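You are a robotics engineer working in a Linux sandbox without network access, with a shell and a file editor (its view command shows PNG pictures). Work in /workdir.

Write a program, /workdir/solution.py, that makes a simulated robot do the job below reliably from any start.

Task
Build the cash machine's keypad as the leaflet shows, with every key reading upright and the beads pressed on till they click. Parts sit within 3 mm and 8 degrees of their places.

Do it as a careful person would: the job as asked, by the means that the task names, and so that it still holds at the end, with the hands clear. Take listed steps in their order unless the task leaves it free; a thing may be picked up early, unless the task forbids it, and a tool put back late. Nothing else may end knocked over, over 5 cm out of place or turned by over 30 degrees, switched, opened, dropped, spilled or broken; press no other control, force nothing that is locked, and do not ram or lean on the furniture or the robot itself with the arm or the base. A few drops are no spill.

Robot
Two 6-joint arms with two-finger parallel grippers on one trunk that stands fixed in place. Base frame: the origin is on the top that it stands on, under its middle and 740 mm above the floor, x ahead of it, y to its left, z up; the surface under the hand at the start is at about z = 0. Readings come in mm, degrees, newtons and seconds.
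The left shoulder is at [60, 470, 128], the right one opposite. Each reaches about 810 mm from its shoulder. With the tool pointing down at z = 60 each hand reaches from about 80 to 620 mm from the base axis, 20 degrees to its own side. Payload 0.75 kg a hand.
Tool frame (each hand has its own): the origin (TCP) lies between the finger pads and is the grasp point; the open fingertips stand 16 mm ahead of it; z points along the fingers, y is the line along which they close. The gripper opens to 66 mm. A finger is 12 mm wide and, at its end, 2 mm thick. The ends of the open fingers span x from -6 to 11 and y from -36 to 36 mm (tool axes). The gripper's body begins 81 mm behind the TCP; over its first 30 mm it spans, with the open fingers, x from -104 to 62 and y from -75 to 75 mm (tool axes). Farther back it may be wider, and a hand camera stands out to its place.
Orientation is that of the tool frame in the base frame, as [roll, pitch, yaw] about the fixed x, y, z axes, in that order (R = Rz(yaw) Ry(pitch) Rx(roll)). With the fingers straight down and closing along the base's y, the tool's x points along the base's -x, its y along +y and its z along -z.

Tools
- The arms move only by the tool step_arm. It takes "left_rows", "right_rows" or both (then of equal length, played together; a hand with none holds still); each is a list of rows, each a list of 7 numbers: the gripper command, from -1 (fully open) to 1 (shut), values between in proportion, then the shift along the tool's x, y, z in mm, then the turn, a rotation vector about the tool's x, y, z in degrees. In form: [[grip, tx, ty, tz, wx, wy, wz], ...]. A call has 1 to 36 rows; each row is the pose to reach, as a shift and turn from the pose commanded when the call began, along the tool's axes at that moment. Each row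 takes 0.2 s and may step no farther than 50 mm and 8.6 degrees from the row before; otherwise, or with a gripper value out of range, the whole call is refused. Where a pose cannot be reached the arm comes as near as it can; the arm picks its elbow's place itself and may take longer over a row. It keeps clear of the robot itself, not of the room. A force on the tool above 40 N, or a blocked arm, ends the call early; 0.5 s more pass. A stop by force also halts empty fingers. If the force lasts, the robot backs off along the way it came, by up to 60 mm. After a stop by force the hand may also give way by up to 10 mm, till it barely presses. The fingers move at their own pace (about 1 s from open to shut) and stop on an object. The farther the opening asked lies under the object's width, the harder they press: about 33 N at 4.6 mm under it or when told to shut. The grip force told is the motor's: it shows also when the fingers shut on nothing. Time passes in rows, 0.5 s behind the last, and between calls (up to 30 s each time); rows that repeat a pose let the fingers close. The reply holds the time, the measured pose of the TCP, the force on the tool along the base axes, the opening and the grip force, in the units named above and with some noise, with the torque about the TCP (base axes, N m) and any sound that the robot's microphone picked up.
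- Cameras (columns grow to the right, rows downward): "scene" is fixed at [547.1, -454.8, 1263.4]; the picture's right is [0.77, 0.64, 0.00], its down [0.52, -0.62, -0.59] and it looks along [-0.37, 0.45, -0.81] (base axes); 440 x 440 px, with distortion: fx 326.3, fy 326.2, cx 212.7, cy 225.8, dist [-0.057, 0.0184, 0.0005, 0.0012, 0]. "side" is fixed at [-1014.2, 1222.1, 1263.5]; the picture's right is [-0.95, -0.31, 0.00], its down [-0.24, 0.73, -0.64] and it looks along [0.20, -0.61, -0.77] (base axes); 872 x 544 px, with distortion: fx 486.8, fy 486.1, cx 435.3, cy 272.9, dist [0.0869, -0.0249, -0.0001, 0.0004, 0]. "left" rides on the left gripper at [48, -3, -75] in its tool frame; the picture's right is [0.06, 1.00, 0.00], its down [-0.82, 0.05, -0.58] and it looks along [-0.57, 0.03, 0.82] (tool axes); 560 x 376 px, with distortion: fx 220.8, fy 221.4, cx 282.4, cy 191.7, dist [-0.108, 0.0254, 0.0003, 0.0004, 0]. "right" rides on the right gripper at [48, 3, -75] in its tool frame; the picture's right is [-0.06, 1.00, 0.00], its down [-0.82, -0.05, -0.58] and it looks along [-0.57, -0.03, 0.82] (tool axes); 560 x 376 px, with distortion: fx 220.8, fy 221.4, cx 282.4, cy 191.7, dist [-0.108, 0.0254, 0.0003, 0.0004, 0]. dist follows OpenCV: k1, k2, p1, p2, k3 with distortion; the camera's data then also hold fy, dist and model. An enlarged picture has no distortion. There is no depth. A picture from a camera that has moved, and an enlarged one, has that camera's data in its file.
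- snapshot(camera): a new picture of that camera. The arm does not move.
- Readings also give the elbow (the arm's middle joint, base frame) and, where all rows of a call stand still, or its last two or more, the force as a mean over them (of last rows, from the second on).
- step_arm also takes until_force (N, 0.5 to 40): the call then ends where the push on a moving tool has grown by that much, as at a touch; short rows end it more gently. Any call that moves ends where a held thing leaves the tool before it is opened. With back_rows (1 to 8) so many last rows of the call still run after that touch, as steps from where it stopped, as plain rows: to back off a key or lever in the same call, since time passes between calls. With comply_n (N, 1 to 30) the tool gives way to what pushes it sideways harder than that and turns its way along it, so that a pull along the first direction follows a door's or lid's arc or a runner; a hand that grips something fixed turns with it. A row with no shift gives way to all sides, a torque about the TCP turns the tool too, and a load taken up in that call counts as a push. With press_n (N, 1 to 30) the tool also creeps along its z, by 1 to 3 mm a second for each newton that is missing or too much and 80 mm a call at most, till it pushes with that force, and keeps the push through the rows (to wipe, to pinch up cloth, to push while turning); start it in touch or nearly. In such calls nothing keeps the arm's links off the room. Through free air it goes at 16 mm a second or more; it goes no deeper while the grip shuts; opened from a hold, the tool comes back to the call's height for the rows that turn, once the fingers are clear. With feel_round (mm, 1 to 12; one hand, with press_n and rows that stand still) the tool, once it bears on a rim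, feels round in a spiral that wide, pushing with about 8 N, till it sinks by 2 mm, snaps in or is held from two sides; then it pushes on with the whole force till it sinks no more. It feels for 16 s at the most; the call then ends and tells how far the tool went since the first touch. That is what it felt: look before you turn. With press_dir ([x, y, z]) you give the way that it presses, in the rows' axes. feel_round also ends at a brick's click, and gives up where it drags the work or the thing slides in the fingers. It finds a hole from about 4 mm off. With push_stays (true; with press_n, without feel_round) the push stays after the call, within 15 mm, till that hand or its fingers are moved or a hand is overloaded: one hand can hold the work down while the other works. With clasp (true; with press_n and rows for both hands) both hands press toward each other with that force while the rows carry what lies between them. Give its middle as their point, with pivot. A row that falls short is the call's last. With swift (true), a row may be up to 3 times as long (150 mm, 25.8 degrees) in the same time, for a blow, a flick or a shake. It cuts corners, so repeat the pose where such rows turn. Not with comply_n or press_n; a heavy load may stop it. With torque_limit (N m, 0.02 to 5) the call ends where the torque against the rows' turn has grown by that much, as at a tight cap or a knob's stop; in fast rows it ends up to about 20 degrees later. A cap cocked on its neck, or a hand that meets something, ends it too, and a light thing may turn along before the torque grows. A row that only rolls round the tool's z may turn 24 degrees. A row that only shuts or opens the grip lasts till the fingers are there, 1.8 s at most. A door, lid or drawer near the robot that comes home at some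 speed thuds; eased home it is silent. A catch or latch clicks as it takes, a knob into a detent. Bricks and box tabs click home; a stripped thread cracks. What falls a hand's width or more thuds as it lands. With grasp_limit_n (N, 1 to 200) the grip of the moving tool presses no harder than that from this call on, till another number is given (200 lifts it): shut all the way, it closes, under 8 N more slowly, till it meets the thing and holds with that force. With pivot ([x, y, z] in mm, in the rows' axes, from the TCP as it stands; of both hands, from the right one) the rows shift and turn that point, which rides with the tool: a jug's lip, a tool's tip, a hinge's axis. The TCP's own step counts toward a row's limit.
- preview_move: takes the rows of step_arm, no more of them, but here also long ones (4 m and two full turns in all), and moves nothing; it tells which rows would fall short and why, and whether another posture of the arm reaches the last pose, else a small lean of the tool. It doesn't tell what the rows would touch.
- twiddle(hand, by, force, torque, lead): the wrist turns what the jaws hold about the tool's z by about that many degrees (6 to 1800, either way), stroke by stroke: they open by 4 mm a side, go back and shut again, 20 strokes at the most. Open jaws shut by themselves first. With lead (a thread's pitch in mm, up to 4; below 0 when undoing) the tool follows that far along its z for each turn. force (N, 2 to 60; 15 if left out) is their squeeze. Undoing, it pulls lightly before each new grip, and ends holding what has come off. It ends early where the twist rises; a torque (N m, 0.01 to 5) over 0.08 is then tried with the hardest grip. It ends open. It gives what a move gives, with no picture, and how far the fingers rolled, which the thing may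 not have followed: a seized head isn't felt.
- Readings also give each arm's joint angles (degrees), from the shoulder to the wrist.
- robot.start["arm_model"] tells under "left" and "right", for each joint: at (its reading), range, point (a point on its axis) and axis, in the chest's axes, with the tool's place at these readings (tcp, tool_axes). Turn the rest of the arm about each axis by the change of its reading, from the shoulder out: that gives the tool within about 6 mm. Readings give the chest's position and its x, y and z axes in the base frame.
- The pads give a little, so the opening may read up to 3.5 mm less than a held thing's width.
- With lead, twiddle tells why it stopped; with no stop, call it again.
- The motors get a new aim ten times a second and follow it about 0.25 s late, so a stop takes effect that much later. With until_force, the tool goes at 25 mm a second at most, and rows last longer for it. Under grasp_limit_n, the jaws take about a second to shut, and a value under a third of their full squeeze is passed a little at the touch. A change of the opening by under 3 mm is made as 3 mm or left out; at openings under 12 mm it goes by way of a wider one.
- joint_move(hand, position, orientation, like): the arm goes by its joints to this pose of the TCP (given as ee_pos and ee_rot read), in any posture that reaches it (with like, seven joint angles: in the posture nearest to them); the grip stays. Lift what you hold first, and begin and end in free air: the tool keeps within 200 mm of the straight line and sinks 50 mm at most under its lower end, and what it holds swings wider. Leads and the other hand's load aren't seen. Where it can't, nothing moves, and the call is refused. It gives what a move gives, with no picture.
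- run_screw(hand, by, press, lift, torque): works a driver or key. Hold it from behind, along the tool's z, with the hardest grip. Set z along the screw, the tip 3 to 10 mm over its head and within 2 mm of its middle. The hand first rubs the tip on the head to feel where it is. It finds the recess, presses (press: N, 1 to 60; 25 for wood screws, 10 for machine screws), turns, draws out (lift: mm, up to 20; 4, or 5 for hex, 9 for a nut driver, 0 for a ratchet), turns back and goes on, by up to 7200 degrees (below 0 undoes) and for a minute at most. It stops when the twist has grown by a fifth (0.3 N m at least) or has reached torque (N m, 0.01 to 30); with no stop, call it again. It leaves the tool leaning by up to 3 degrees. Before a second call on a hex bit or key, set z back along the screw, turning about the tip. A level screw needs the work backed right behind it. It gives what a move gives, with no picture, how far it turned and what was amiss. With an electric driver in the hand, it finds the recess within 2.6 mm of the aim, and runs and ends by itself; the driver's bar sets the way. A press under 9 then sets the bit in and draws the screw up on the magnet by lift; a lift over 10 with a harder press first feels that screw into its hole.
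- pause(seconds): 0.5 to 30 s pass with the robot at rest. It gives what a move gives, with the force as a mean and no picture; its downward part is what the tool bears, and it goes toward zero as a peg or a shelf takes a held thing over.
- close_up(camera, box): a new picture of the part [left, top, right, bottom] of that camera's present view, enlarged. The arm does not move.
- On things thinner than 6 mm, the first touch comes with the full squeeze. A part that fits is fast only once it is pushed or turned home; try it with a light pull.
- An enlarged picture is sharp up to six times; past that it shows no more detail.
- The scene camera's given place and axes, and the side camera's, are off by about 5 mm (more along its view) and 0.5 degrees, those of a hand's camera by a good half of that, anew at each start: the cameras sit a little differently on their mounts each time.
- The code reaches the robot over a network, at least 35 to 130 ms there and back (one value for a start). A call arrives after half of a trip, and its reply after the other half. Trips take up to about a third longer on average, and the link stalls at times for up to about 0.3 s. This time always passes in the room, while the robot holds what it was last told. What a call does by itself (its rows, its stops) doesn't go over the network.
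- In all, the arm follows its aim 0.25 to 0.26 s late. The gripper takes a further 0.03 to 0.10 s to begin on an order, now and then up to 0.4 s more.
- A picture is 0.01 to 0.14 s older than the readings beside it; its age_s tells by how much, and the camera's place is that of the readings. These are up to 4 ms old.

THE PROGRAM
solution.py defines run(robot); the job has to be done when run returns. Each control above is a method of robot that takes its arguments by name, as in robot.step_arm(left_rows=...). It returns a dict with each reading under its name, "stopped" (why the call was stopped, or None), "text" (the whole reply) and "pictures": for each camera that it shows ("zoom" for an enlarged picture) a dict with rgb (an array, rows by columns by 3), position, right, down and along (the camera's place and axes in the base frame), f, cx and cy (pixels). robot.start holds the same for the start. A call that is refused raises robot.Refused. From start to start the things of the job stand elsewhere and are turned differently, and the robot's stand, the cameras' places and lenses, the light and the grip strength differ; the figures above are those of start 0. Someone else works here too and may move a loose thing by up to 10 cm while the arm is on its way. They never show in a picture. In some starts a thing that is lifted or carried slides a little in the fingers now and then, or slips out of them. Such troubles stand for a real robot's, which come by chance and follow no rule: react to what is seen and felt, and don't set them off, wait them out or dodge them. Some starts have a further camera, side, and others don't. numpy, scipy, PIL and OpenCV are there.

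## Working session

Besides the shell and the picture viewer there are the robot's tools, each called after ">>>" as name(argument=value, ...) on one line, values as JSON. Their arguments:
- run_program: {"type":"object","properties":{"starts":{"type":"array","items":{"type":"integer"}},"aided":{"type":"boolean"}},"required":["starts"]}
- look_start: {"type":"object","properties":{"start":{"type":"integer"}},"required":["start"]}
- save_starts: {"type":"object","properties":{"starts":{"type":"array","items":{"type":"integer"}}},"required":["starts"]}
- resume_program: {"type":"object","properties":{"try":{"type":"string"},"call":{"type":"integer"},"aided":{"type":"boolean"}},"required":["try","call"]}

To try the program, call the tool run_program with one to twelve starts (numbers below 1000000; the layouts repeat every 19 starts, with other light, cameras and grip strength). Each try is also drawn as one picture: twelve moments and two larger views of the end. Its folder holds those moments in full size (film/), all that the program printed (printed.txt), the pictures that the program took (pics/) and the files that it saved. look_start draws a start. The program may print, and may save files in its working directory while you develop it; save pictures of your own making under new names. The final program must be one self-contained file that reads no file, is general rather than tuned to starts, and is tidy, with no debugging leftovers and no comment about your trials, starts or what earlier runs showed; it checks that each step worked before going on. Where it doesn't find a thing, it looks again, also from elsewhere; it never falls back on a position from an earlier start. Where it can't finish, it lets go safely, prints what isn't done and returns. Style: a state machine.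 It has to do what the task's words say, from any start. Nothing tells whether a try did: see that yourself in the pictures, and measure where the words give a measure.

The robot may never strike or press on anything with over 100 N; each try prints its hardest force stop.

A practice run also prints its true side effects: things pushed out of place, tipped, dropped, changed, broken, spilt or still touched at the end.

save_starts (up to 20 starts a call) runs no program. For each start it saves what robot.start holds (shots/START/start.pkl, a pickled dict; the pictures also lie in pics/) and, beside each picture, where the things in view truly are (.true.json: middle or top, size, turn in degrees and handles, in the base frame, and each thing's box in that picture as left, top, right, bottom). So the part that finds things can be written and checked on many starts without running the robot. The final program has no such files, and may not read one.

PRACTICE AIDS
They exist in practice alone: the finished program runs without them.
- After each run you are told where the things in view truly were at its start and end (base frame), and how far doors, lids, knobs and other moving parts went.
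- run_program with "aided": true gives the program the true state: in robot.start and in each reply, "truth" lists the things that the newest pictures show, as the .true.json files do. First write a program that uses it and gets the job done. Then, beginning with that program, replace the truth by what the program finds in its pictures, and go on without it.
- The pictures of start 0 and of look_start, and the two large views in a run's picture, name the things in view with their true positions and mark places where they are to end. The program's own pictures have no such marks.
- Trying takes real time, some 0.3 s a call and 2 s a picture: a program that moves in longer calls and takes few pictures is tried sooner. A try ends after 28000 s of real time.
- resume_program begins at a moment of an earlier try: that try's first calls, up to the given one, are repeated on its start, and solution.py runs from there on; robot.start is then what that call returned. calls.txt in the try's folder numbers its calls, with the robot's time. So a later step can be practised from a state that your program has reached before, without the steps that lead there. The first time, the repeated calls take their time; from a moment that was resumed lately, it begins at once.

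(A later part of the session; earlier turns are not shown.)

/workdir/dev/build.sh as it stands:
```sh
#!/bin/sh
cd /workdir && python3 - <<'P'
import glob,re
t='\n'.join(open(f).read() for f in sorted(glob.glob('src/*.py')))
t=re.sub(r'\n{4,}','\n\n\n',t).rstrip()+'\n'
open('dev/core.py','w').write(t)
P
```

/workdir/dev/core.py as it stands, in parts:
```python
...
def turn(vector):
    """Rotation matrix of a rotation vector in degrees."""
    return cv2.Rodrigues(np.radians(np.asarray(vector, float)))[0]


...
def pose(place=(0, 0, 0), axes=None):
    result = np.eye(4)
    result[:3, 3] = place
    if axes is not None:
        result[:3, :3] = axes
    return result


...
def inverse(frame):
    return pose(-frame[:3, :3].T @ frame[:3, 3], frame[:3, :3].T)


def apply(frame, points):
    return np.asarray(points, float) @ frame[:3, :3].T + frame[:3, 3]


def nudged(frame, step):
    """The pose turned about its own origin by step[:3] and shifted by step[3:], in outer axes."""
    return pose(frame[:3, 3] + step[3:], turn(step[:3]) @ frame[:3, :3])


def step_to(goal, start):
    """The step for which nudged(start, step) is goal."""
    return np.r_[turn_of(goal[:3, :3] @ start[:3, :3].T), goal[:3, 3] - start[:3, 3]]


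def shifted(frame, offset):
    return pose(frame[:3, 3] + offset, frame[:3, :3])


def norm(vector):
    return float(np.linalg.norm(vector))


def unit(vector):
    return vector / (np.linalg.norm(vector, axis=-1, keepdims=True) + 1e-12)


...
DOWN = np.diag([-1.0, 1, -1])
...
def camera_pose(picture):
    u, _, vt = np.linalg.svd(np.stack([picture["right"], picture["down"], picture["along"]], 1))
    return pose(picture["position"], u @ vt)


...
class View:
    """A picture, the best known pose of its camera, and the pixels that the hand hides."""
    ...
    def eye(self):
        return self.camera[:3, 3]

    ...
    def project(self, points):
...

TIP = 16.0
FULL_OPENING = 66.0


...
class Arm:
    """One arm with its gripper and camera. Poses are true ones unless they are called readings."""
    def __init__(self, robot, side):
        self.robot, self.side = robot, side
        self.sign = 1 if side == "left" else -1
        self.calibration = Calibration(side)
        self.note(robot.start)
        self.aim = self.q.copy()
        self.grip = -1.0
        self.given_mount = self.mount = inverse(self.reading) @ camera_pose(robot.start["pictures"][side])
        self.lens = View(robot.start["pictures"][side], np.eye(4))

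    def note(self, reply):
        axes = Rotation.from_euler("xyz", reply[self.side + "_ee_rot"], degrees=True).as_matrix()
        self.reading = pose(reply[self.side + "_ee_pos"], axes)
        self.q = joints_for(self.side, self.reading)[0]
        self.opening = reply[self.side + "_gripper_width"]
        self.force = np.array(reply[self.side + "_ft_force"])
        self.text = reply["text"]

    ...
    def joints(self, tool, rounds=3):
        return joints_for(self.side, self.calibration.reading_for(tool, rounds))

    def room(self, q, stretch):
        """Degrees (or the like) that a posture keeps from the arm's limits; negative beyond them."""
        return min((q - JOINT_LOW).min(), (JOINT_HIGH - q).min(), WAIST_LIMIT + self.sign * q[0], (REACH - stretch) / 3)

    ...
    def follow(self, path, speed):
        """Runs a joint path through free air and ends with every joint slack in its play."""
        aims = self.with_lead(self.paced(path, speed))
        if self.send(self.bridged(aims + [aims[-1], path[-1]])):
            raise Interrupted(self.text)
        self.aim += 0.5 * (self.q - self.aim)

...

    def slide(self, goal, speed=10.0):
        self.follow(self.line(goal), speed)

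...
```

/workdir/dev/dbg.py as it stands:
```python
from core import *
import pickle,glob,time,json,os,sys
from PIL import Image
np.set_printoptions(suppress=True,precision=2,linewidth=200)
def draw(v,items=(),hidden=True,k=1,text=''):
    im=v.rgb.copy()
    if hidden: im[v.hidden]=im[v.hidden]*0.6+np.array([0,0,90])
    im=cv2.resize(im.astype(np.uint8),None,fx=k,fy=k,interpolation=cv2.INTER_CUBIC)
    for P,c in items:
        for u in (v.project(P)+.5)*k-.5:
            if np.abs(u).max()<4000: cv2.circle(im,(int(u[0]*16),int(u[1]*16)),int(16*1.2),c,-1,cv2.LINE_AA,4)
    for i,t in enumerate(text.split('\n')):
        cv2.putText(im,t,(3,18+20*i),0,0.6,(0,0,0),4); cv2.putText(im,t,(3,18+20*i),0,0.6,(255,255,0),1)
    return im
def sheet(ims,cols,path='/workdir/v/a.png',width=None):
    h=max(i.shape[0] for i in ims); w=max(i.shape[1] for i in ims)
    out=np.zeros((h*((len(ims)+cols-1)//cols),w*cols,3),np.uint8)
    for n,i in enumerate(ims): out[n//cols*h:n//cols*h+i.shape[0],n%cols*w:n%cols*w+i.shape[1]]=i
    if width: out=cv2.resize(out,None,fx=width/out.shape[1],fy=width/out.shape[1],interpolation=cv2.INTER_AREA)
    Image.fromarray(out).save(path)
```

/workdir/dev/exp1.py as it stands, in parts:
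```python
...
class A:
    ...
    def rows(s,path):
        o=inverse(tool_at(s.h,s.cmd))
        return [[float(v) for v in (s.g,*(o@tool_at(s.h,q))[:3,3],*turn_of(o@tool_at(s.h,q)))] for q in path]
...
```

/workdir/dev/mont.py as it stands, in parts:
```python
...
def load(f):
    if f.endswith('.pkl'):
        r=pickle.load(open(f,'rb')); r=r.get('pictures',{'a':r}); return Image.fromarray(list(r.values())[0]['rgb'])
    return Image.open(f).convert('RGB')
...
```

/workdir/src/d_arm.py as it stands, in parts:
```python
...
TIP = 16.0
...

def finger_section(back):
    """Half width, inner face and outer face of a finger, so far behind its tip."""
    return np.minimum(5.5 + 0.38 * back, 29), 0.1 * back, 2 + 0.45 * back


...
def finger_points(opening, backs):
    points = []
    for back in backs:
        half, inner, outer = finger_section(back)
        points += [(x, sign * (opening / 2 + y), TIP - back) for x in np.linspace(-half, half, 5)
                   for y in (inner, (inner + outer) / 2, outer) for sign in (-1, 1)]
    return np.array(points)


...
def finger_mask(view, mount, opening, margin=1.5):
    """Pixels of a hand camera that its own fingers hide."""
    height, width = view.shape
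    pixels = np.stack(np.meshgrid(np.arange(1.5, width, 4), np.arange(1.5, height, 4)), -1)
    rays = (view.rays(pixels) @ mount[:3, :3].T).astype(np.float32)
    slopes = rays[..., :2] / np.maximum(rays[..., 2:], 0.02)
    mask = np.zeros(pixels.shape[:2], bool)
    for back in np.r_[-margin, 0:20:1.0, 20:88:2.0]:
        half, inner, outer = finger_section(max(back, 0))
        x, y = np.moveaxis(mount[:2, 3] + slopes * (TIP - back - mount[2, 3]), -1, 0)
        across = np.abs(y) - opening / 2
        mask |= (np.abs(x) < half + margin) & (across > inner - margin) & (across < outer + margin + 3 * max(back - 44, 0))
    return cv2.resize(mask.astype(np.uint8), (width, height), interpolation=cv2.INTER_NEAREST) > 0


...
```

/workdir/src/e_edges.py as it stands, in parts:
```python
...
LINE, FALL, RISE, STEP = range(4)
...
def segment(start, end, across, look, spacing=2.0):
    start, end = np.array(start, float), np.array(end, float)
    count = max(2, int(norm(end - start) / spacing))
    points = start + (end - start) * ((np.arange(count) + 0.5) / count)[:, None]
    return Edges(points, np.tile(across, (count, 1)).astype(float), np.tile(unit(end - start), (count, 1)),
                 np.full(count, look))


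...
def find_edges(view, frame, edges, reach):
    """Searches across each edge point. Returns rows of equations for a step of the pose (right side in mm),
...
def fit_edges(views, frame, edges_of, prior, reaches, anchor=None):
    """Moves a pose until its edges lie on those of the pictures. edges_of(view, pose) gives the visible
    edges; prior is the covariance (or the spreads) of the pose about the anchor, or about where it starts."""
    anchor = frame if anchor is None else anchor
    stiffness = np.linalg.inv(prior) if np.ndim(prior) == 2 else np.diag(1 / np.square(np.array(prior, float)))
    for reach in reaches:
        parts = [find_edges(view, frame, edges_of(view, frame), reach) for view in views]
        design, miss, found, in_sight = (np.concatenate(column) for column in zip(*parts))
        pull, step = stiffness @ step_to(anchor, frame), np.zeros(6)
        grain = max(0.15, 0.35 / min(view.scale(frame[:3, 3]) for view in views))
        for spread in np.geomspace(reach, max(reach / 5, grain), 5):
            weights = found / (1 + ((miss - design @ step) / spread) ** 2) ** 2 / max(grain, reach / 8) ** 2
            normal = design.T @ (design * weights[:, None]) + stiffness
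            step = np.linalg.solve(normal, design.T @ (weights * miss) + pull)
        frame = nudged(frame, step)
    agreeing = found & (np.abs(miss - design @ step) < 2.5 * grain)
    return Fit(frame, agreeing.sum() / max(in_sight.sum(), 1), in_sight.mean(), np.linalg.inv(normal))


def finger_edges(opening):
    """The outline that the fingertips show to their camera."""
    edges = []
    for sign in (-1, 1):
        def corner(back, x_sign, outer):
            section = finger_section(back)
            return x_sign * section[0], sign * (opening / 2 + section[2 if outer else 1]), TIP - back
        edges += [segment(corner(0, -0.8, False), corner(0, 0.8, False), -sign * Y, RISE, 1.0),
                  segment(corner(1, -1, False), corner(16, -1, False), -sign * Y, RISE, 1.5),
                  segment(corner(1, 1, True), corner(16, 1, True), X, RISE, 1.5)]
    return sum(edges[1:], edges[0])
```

View /workdir/v/a.png

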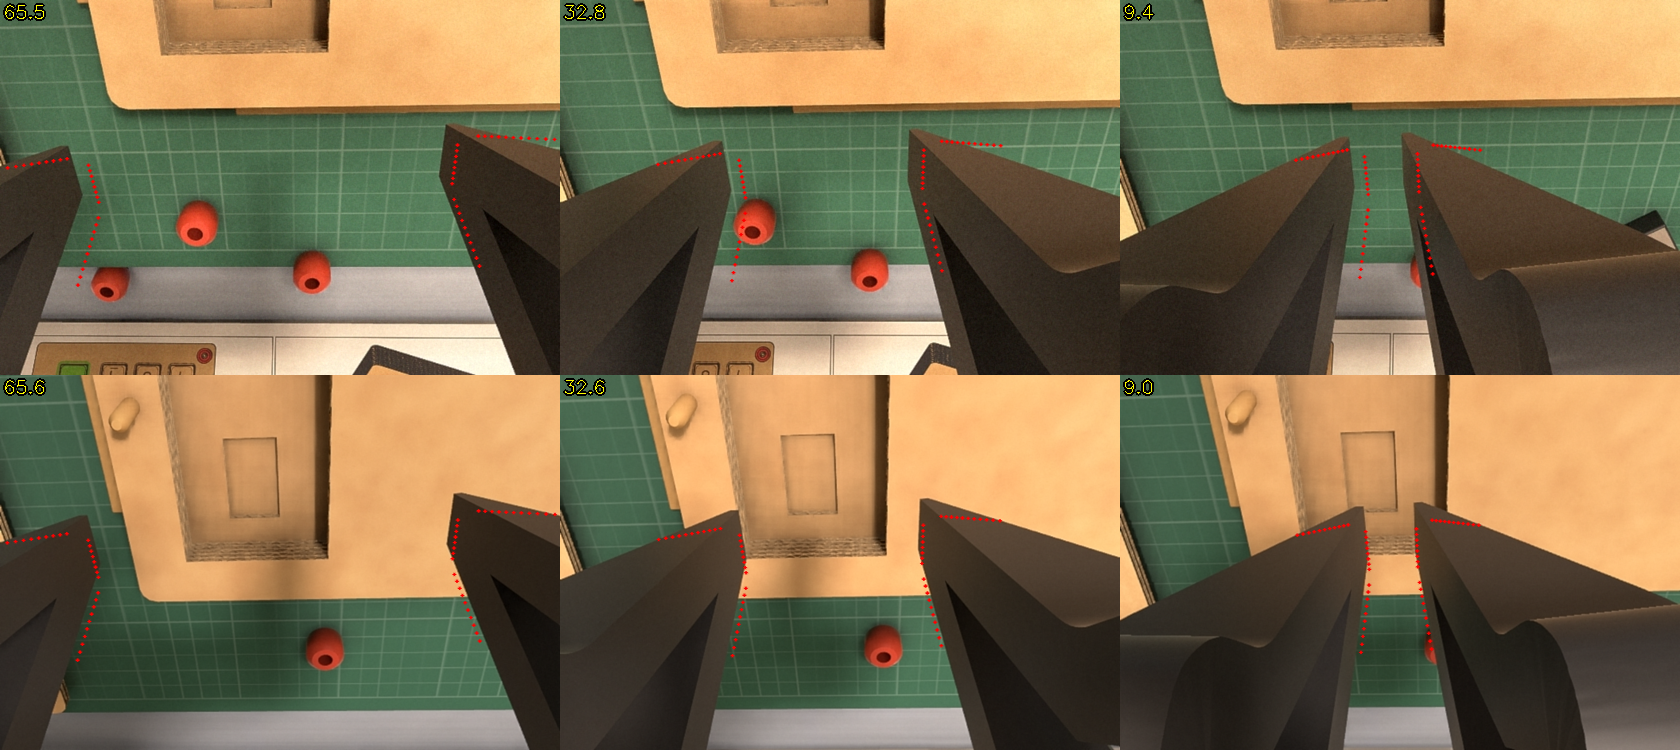

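```bash
cd /workdir/dev; cat > t1.py <<'E'
from dbg import *
from scipy.optimize import least_squares
M=pose((48,3,-75),Rotation.from_euler('xyz',(-35.1,0,93.45),degrees=True).as_matrix())
D={s:[pickle.load(open(f'../runs/006_start{s}/f{i}.pkl','rb')) for i in range(7)] for s in (2,15)}
print([[d['w'] for d in D[s]] for s in D])
def edges(w,p):
    half,sp,sm,si,so,t0,dw=p; w=w+dw; E=[]
    for sg in(-1,1):
        c=lambda b,xs,o:(xs*(half+(sp if xs>0 else sm)*b),sg*(w/2+((t0+so*b) if o else si*b)),16-b)
        a,b=np.array(c(0,-1,0)),np.array(c(0,1,0))
        E+=[segment(a*.9+b*.1,a*.1+b*.9,-sg*Y,RISE,.7),segment(c(1,-1,0),c(30,-1,0),-sg*Y,RISE,1.5),segment(c(1,1,1),c(22,1,1),X,RISE,1.5),
            segment(c(3,1,0),c(30,1,0),sg*Y,RISE,1.5),segment(np.add(c(0,1,0),(0,sg*.3,0)),np.add(c(0,1,1),(0,-sg*.3,0)),X,RISE,.5)]
    return sum(E[1:],E[0])
x=np.r_[5.8,.38,.3,.1,.45,2,0, 0,0,0,2.5,-2.7,0, 0,0,0,2.5,0,0.]
x0=x.copy()
for reach in (4,3,2,2,1,1,.6,.6):
    obs=[]
    for k,s in enumerate(D):
        for d in D[s][:6]:
            v=View(d['pictures']['zoom'],M); F=nudged(np.eye(4),x[7+6*k:13+6*k]); e=edges(d['w'],x[:7])
            A,m,f,_=find_edges(v,F,e,reach); obs.append((k,d['w'],A[:,3:],m,f,apply(F,e.points)))
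    def res(y):
        r=[]
        for k,w,A,m,f,P in obs:
            Q=apply(nudged(np.eye(4),y[7+6*k:13+6*k]),edges(w,y[:7]).points)
            if len(Q)!=len(P): Q=P
            r.append((((Q-P)*A).sum(1)-m)[f])
        return np.r_[np.concatenate(r),y[7:10]*1,y[13:16]*1,(y-x0)*.01]
    r=least_squares(res,x,loss='cauchy',f_scale=reach/5); x=r.x; print(reach,x,np.median(np.abs(r.fun)))
ims=[]
for k,s in enumerate(D):
  for i in (0,2,5):
    d=D[s][i]; v=View(d['pictures']['zoom'],M)
    ims.append(draw(v,[(apply(nudged(np.eye(4),x[7+6*k:13+6*k]),edges(d['w'],x[:7]).points),(255,0,0))],text=str(d['w'])))
sheet(ims,3)
E
sed -i 's/count = max(2, int(norm(end - start) \/ spacing))/count = max(2, int(norm(end - start) \/ spacing))/' ../src/e_edges.py
python3 - <<'E'
import re
t=open('t1.py').read()
t=t.replace("def edges(w,p):","def seg(a,b,c,l,n): return segment(a,b,c,l,norm(np.subtract(a,b))/(n+.5))\ndef edges(w,p):").replace("segment(a*.9+b*.1,a*.1+b*.9,-sg*Y,RISE,.7),segment(c(1,-1,0),c(30,-1,0),-sg*Y,RISE,1.5),segment(c(1,1,1),c(22,1,1),X,RISE,1.5)","seg(a*.9+b*.1,a*.1+b*.9,-sg*Y,RISE,12),seg(c(1,-1,0),c(30,-1,0),-sg*Y,RISE,20),seg(c(1,1,1),c(22,1,1),X,RISE,16)").replace("segment(c(3,1,0),c(30,1,0),sg*Y,RISE,1.5),segment(np.add","seg(c(3,1,0),c(30,1,0),sg*Y,RISE,16),seg(np.add").replace("X,RISE,.5)]","X,RISE,3)]")
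open('t1.py','w').write(t)
E
python3 t1.py
```

```text
[[65.5, 49.5, 32.8, 22.6, 13.7, 9.4, 0.0], [65.6, 49.5, 32.6, 23.5, 13.6, 9.0, 0.0]]
4 [ 4.97  0.35  0.47  0.15 -0.07 -6.18 -0.16  0.08 -1.28 -0.08  3.07 -2.55  0.02 -0.03  0.36  0.02  2.36 -0.24  2.81] 0.27039687147219693
3 [ 4.56  0.34  0.52  0.15 -0.07 -5.82 -0.21  0.79 -5.36  0.77  3.07 -2.22 -0.52 -0.16 -0.08 -0.26  2.95 -0.32  3.23] 0.23978377839291753
2 [ 4.47  0.36  0.44  0.12 -0.1  -6.05 -0.17  0.97 -5.72  1.38  2.58 -2.16 -0.44 -0.13 -0.05 -0.32  2.82 -0.31  3.35] 0.17975687681225627
2 [ 4.49  0.36  0.42  0.11 -0.25 -5.16 -0.15  0.95 -6.4   1.75  2.48 -2.13 -0.49  0.03 -0.01 -0.22  2.83 -0.25  3.42] 0.1715882485091217
1 [ 4.56  0.37  0.4   0.1  -0.29 -4.82 -0.17  0.65 -4.86  1.27  2.3  -2.27 -0.56  0.08  0.01 -0.07  2.68 -0.22  3.32] 0.12756042220631797
1 [ 4.48  0.37  0.4   0.1  -0.42 -4.25 -0.19  0.53 -4.64  1.    2.37 -2.32 -0.57  0.07 -0.01 -0.08  2.69 -0.22  3.3 ] 0.12371529863518968
0.6 [ 4.77  0.37  0.38  0.1  -0.54 -3.18 -0.17  0.48 -4.78  0.9   2.07 -2.36 -0.41  0.07  0.01 -0.06  2.48 -0.22  3.23] 0.08769388250738909
0.6 [ 4.79  0.37  0.38  0.1  -0.89 -0.2  -0.15  0.51 -4.9   0.95  2.06 -2.35 -0.39  0.08  0.   -0.05  2.47 -0.22  3.25] 0.08302968478289663
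```

View /workdir/v/a.png

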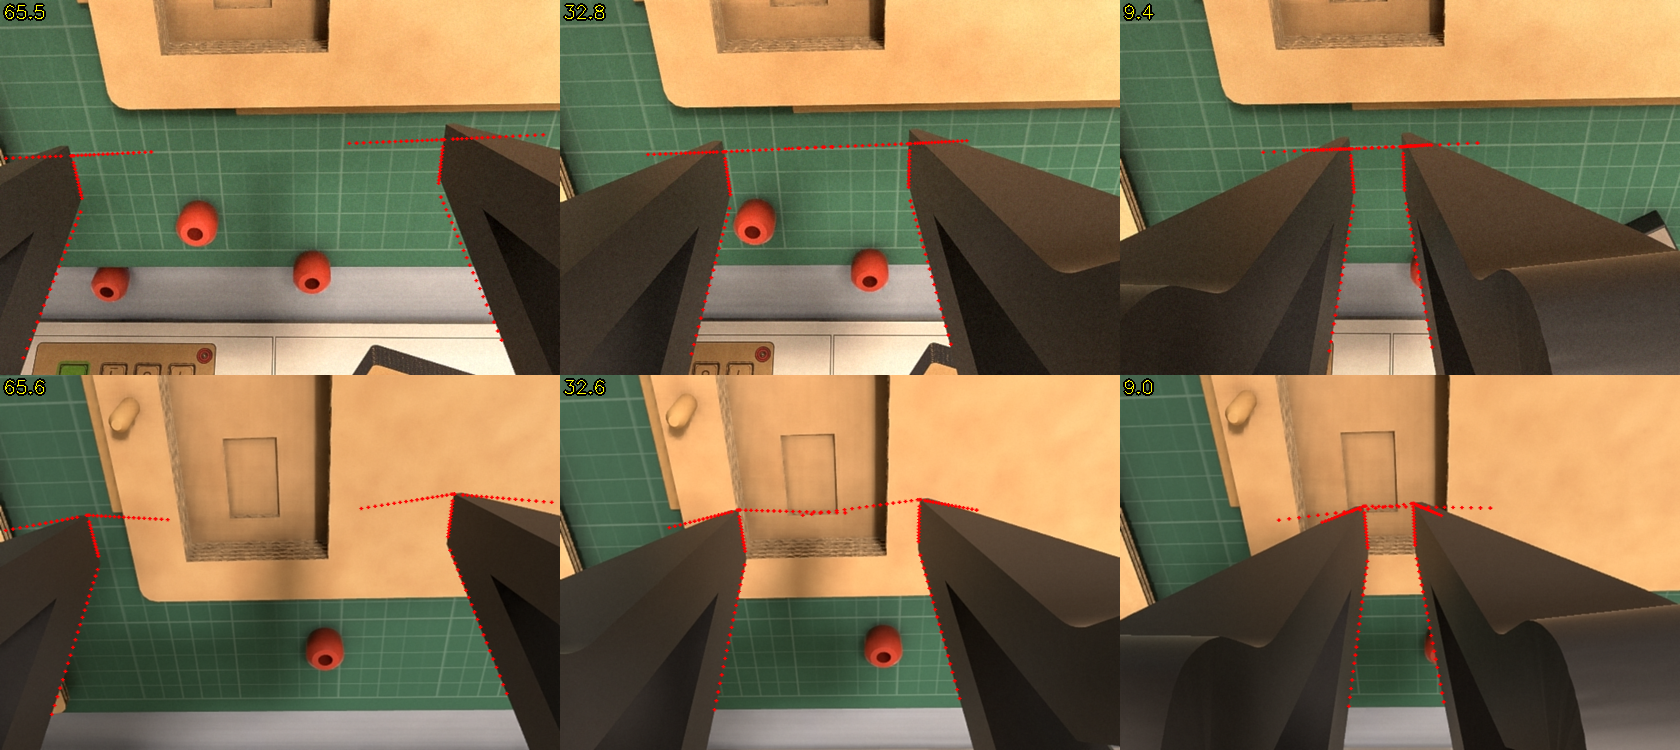

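```bash
cd /workdir/dev; python3 - <<'E'
t=open('t1.py').read()
t=t.replace("x0=x.copy()","""H=[(0,1,1,(560,149)),(0,-1,1,(0,167)),(5,1,1,(530,228)),(5,-1,1,(40,215)),(2,1,1,(540,188)),(2,-1,1,(10,205)),(0,1,0,(560,198)),(0,-1,0,(0,215))]
def hand(y):
    r=[]
    for i,sg,o,uv in H[:6]:
        d=D[15][i]; v=View(d['pictures']['zoom'],M)
        c=lambda b:np.array((5.8+y[0]*b+y[2],sg*(d['w']/2+2+y[1]*b),16-b+3.2))
        a,b=v.project(c(0)),v.project(c(10)); t=unit(b-a); r.append(t[0]*(uv[1]-a[1])-t[1]*(uv[0]-a[0]))
    return r
r=least_squares(hand,[.1,.3,2.5]); print(r.x,r.fun); x[1]=r.x[0]; x[4]=r.x[1]; x[2]=.38; x[13:]=(0,0,0,r.x[2],-.2,3.2); x[7:13]=(0,0,0,r.x[2]+.5,-2.4,0)
x0=x.copy()""").replace("for reach in (4,3,2,2,1,1,.6,.6)","for reach in (2,2,1,1,.6,.6)").replace("(y-x0)*.01","(y-x0)*.1")
open('t1.py','w').write(t)
E
python3 t1.py
```

```text
[[65.5, 49.5, 32.8, 22.6, 13.7, 9.4, 0.0], [65.6, 49.5, 32.6, 23.5, 13.6, 9.0, 0.0]]
[ 0.28  0.32 -0.24] [ 3.13  5.23  4.08 12.63  7.92 -2.2 ]
2 [ 4.88  0.2   0.36  0.1   0.46  1.72 -0.18  0.27 -0.34  0.19  3.   -2.45 -0.45  0.36  0.06  0.05  2.47 -0.11  2.99] 0.0567086060905988
2 [ 4.99  0.2   0.36  0.1   0.45  1.61 -0.2   0.28 -0.14  0.2   2.95 -2.44 -0.32  0.41  0.1   0.1   2.42 -0.1   3.04] 0.04894097477727803
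1 [ 4.97  0.2   0.36  0.1   0.45  1.69 -0.22  0.27 -0.13  0.16  2.97 -2.45 -0.34  0.39  0.02  0.08  2.43 -0.11  3.02] 0.044546321282847856
1 [ 4.97  0.2   0.36  0.1   0.45  1.69 -0.22  0.27 -0.12  0.16  2.97 -2.45 -0.34  0.39  0.02  0.08  2.43 -0.11  3.01] 0.044756152346145155
0.6 [ 4.97  0.2   0.36  0.1   0.45  1.69 -0.22  0.29 -0.12  0.16  2.98 -2.44 -0.34  0.38  0.01  0.06  2.44 -0.11  3.01] 0.043108010535204876
0.6 [ 4.97  0.2   0.36  0.1   0.45  1.69 -0.22  0.29 -0.12  0.16  2.98 -2.44 -0.34  0.38  0.01  0.06  2.44 -0.11  3.01] 0.04325587345338377
```

View /workdir/v/a.png

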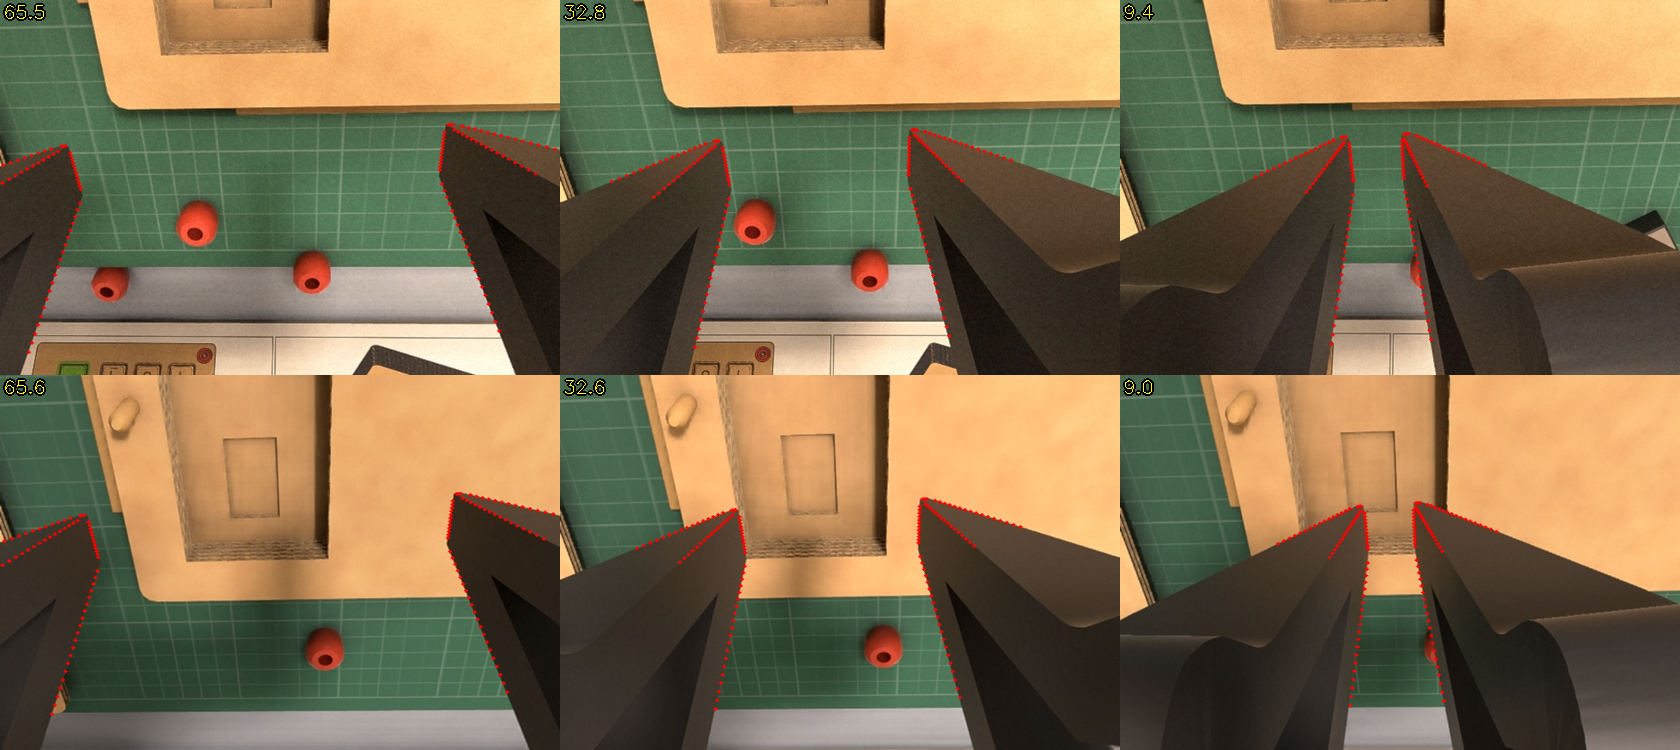

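```bash
cd /workdir; python3 - <<'E'
t=open('src/d_arm.py').read()
t=t.replace('''def finger_section(back):
    """Half width, inner face and outer face of a finger, so far behind its tip."""
    return np.minimum(5.5 + 0.38 * back, 29), 0.1 * back, 2 + 0.45 * back
''','''def finger_section(back):
    """Least and greatest x, inner face and outer face of a finger, so far behind its tip."""
    return -min(5 + 0.36 * back, 30), 5 + 0.2 * back, 0.1 * back, 1.7 + 0.45 * back
''')
t=t.replace('''        half, inner, outer = finger_section(back)
        points += [(x, sign * (opening / 2 + y), TIP - back) for x in np.linspace(-half, half, 5)''','''        low, high, inner, outer = finger_section(back)
        points += [(x, sign * (opening / 2 + y), TIP - back) for x in np.linspace(low, high, 5)''')
t=t.replace('''        half, inner, outer = finger_section(max(back, 0))''','''        low, high, inner, outer = finger_section(max(back, 0))''')
t=t.replace('''        mask |= (np.abs(x) < half + margin) & (across > inner - margin) & (across < outer + margin + 3 * max(back - 44, 0))''','''        outer += 3 * max(back - 44, 0)
        mask |= (x > low - margin) & (x < high + margin) & (across > inner - margin) & (across < outer + margin)''')
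open('src/d_arm.py','w').write(t)
t=open('src/e_edges.py').read()
i=t.index('def finger_edges')
t=t[:i]+'''def finger_edges(opening):
    """The outline that the fingertips show to their camera."""
    edges = []
    for sign in (-1, 1):
        def corner(back, x, y):
            section = finger_section(back)
            return section[x], sign * (opening / 2 - 0.1 + section[y]), TIP - back
        edges += [segment(corner(0, 0, 2), corner(0, 1, 2), -sign * Y, RISE, 0.7)[1:-1],
                  segment(corner(1, 0, 2), corner(30, 0, 2), -sign * Y, RISE, 1.5),
                  segment(corner(1, 1, 3), corner(22, 1, 3), X, RISE, 1.5)]
    return sum(edges[1:], edges[0])
'''
open('src/e_edges.py','w').write(t)
E
sh dev/build.sh
cd dev; cat > t1.py <<'E'
from dbg import *
ims=[]
for i in range(8):
    d=pickle.load(open(f'../runs/005_start10/ov{i}.pkl','rb'))
    if i==0: print(type(d), d.keys() if isinstance(d,dict) else [type(x) for x in d])
    p=list(d['pictures'].values())[0] if isinstance(d,dict) else d[1]
    v=View(p,camera_pose(p)); M=pose((45.5,0,-75),Rotation.from_euler('xyz',(-35.1,0,93.45 if v.eye[1]<0 else 86.55),degrees=True).as_matrix())
    M[1,3]=3 if v.eye[1]<0 else -3
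    v.hidden=finger_mask(v,M,65.5); print(v.eye)
    ims.append(draw(v))
ims.append(cv2.resize(np.array(Image.open('../shots/10/pics/000_scene.png').convert('RGB')),(376,376)))
sheet(ims,3)
E
python3 t1.py
```

```text
<class 'dict'> dict_keys(['stopped', 'text', 'taken', 'truth', 'pictures'])
[371.1 377.4 315.4]
[342.7 148.8 311.4]
[223.9 328.1 312.9]
[192.1  91.4 312.8]
[ 370.9 -377.3  313.1]
[ 345.2 -144.7  310.5]
[ 223.8 -325.9  314.1]
[192.5 -89.6 311.7]
```

View /workdir/v/a.png

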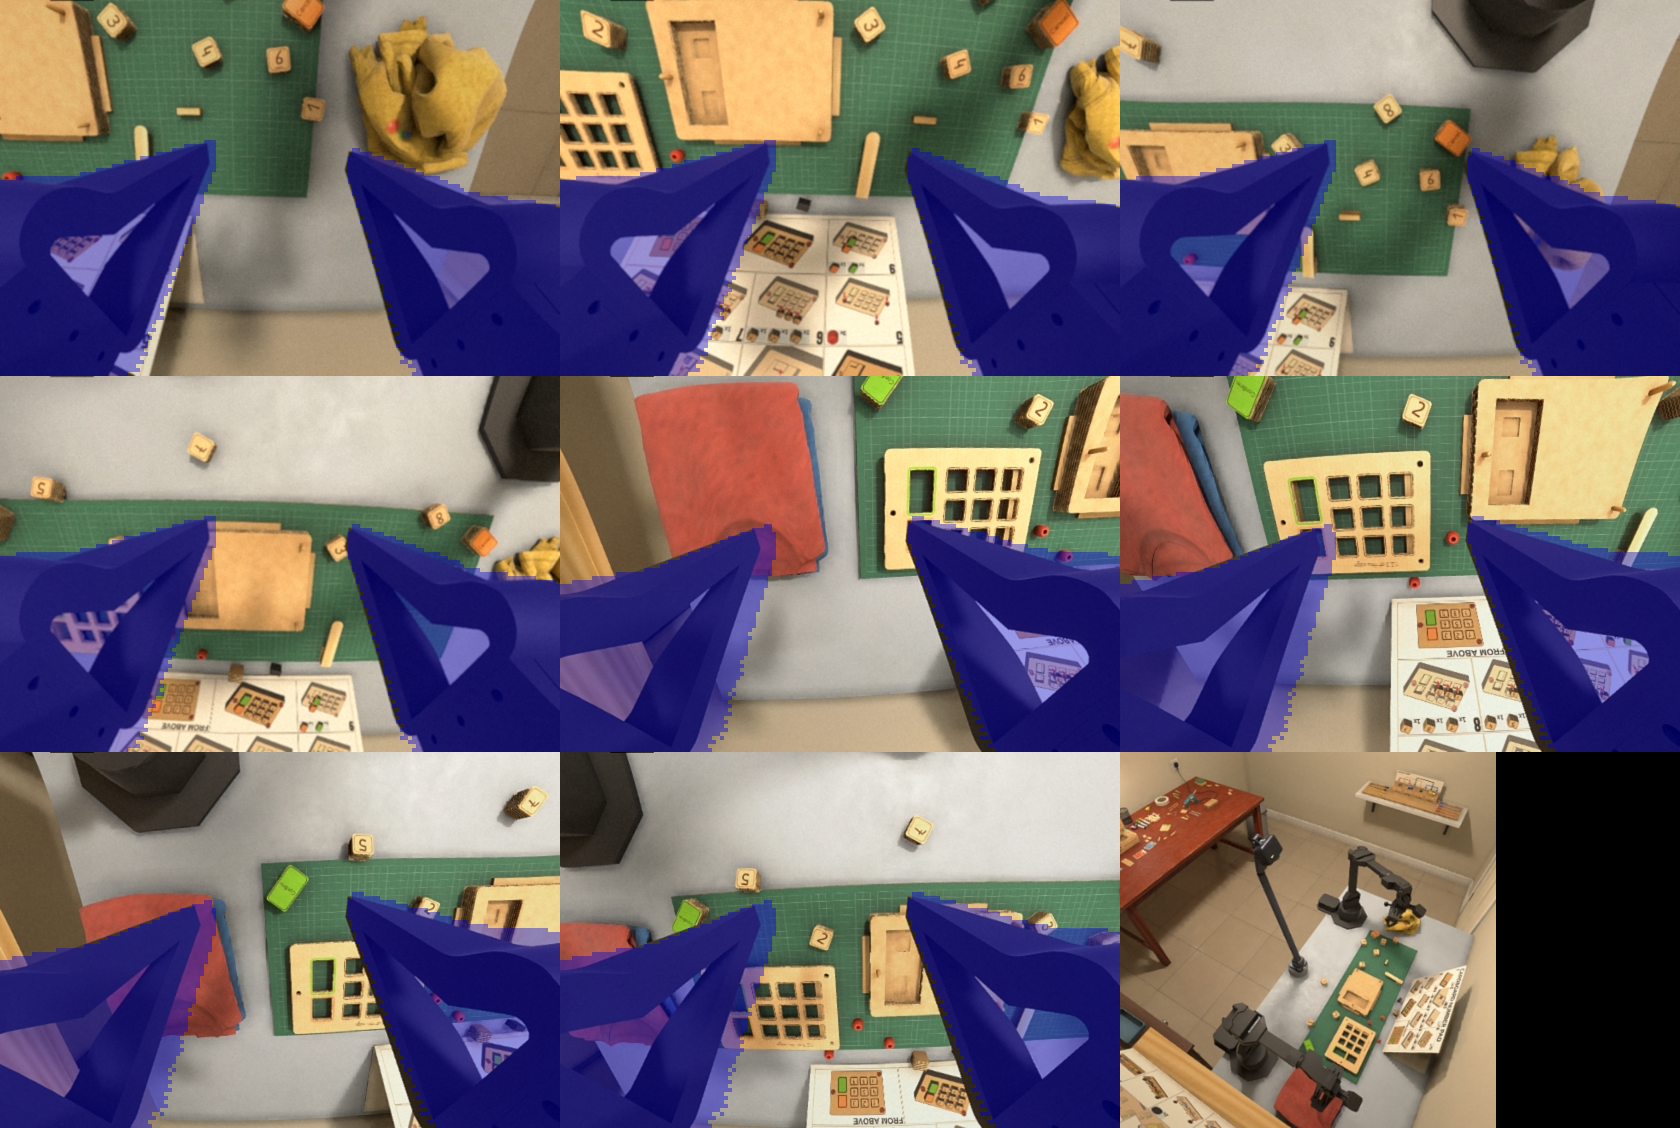

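```bash
cd /workdir; python3 - <<'E'
t=open('src/d_arm.py').read()
t=t.replace('''        self.note(robot.start)
        self.aim = self.q.copy()
        self.grip = -1.0
        self.given_mount = self.mount = inverse(self.reading) @ camera_pose(robot.start["pictures"][side])
        self.lens = View(robot.start["pictures"][side], np.eye(4))
''','''        self.note(robot.pause(seconds=1))
        self.aim = self.q.copy()
        self.grip = -1.0
        picture = robot.snapshot(camera=side)["pictures"][side]
        self.given_mount = inverse(self.reading) @ camera_pose(picture)
        self.mount = shifted(self.given_mount, -TIP_OFFSET * X)
        self.lens = View(picture, np.eye(4))
''')
t=t.replace('''TIP = 16.0
''','''TIP = 16.0
TIP_OFFSET = 2.5
''')
t=t.replace('''    def slide(self, goal, speed=10.0):''','''    def swing(self, goal, speed=35.0):
        """Goes to a pose by the shortest way of the joints."""
        self.follow(list(np.linspace(self.q, self.joints(goal)[0], 30)[1:]), speed)

    def slide(self, goal, speed=10.0):''')
open('src/d_arm.py','w').write(t)
E
sh dev/build.sh; cat > dev/exp3.py <<'E'
from core import *
import sys,pickle,time
def run(robot):
    sys.stdout=open('log.txt','w'); np.set_printoptions(suppress=True,precision=2,linewidth=200)
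    arms=[Arm(robot,h) for h in('left','right')]; data={}
    for a in arms: a.swing(pose((280,a.sign*420,230),DOWN))
    for a in arms:
        print(a.side,a.given_mount[:3,3],Rotation.from_matrix(a.given_mount[:3,:3]).as_euler('xyz',degrees=True),a.lens.focal,a.lens.shape)
        V=[]; rows=[(140,-12),(245,0),(335,0),(400,12)]
        for y,r in((330,rows),(110,rows[::-1])):
            for x,lean in r:
                T=pose((x,a.sign*y,230),turn(-Y*lean)@DOWN); q,st=a.joints(T)
                a.swing(T); print(x,y,round(a.room(q,st)),step_to(T,a.tool),a.aim-a.q)
                v=a.picture(); v.rgb=v.rgb.astype(np.uint8); V.append((a.reading.copy(),a.opening,v))
        a.swing(pose((280,a.sign*420,230),DOWN)); data[a.side]=(a.given_mount,V)
    pickle.dump(data,open('survey.pkl','wb')); print(time.process_time()); sys.stdout.flush()
E
cat > solution.py <<'E'
import sys; sys.path.insert(0,'/workdir/dev')
from exp3 import run
E
```

```text
(no output)
```

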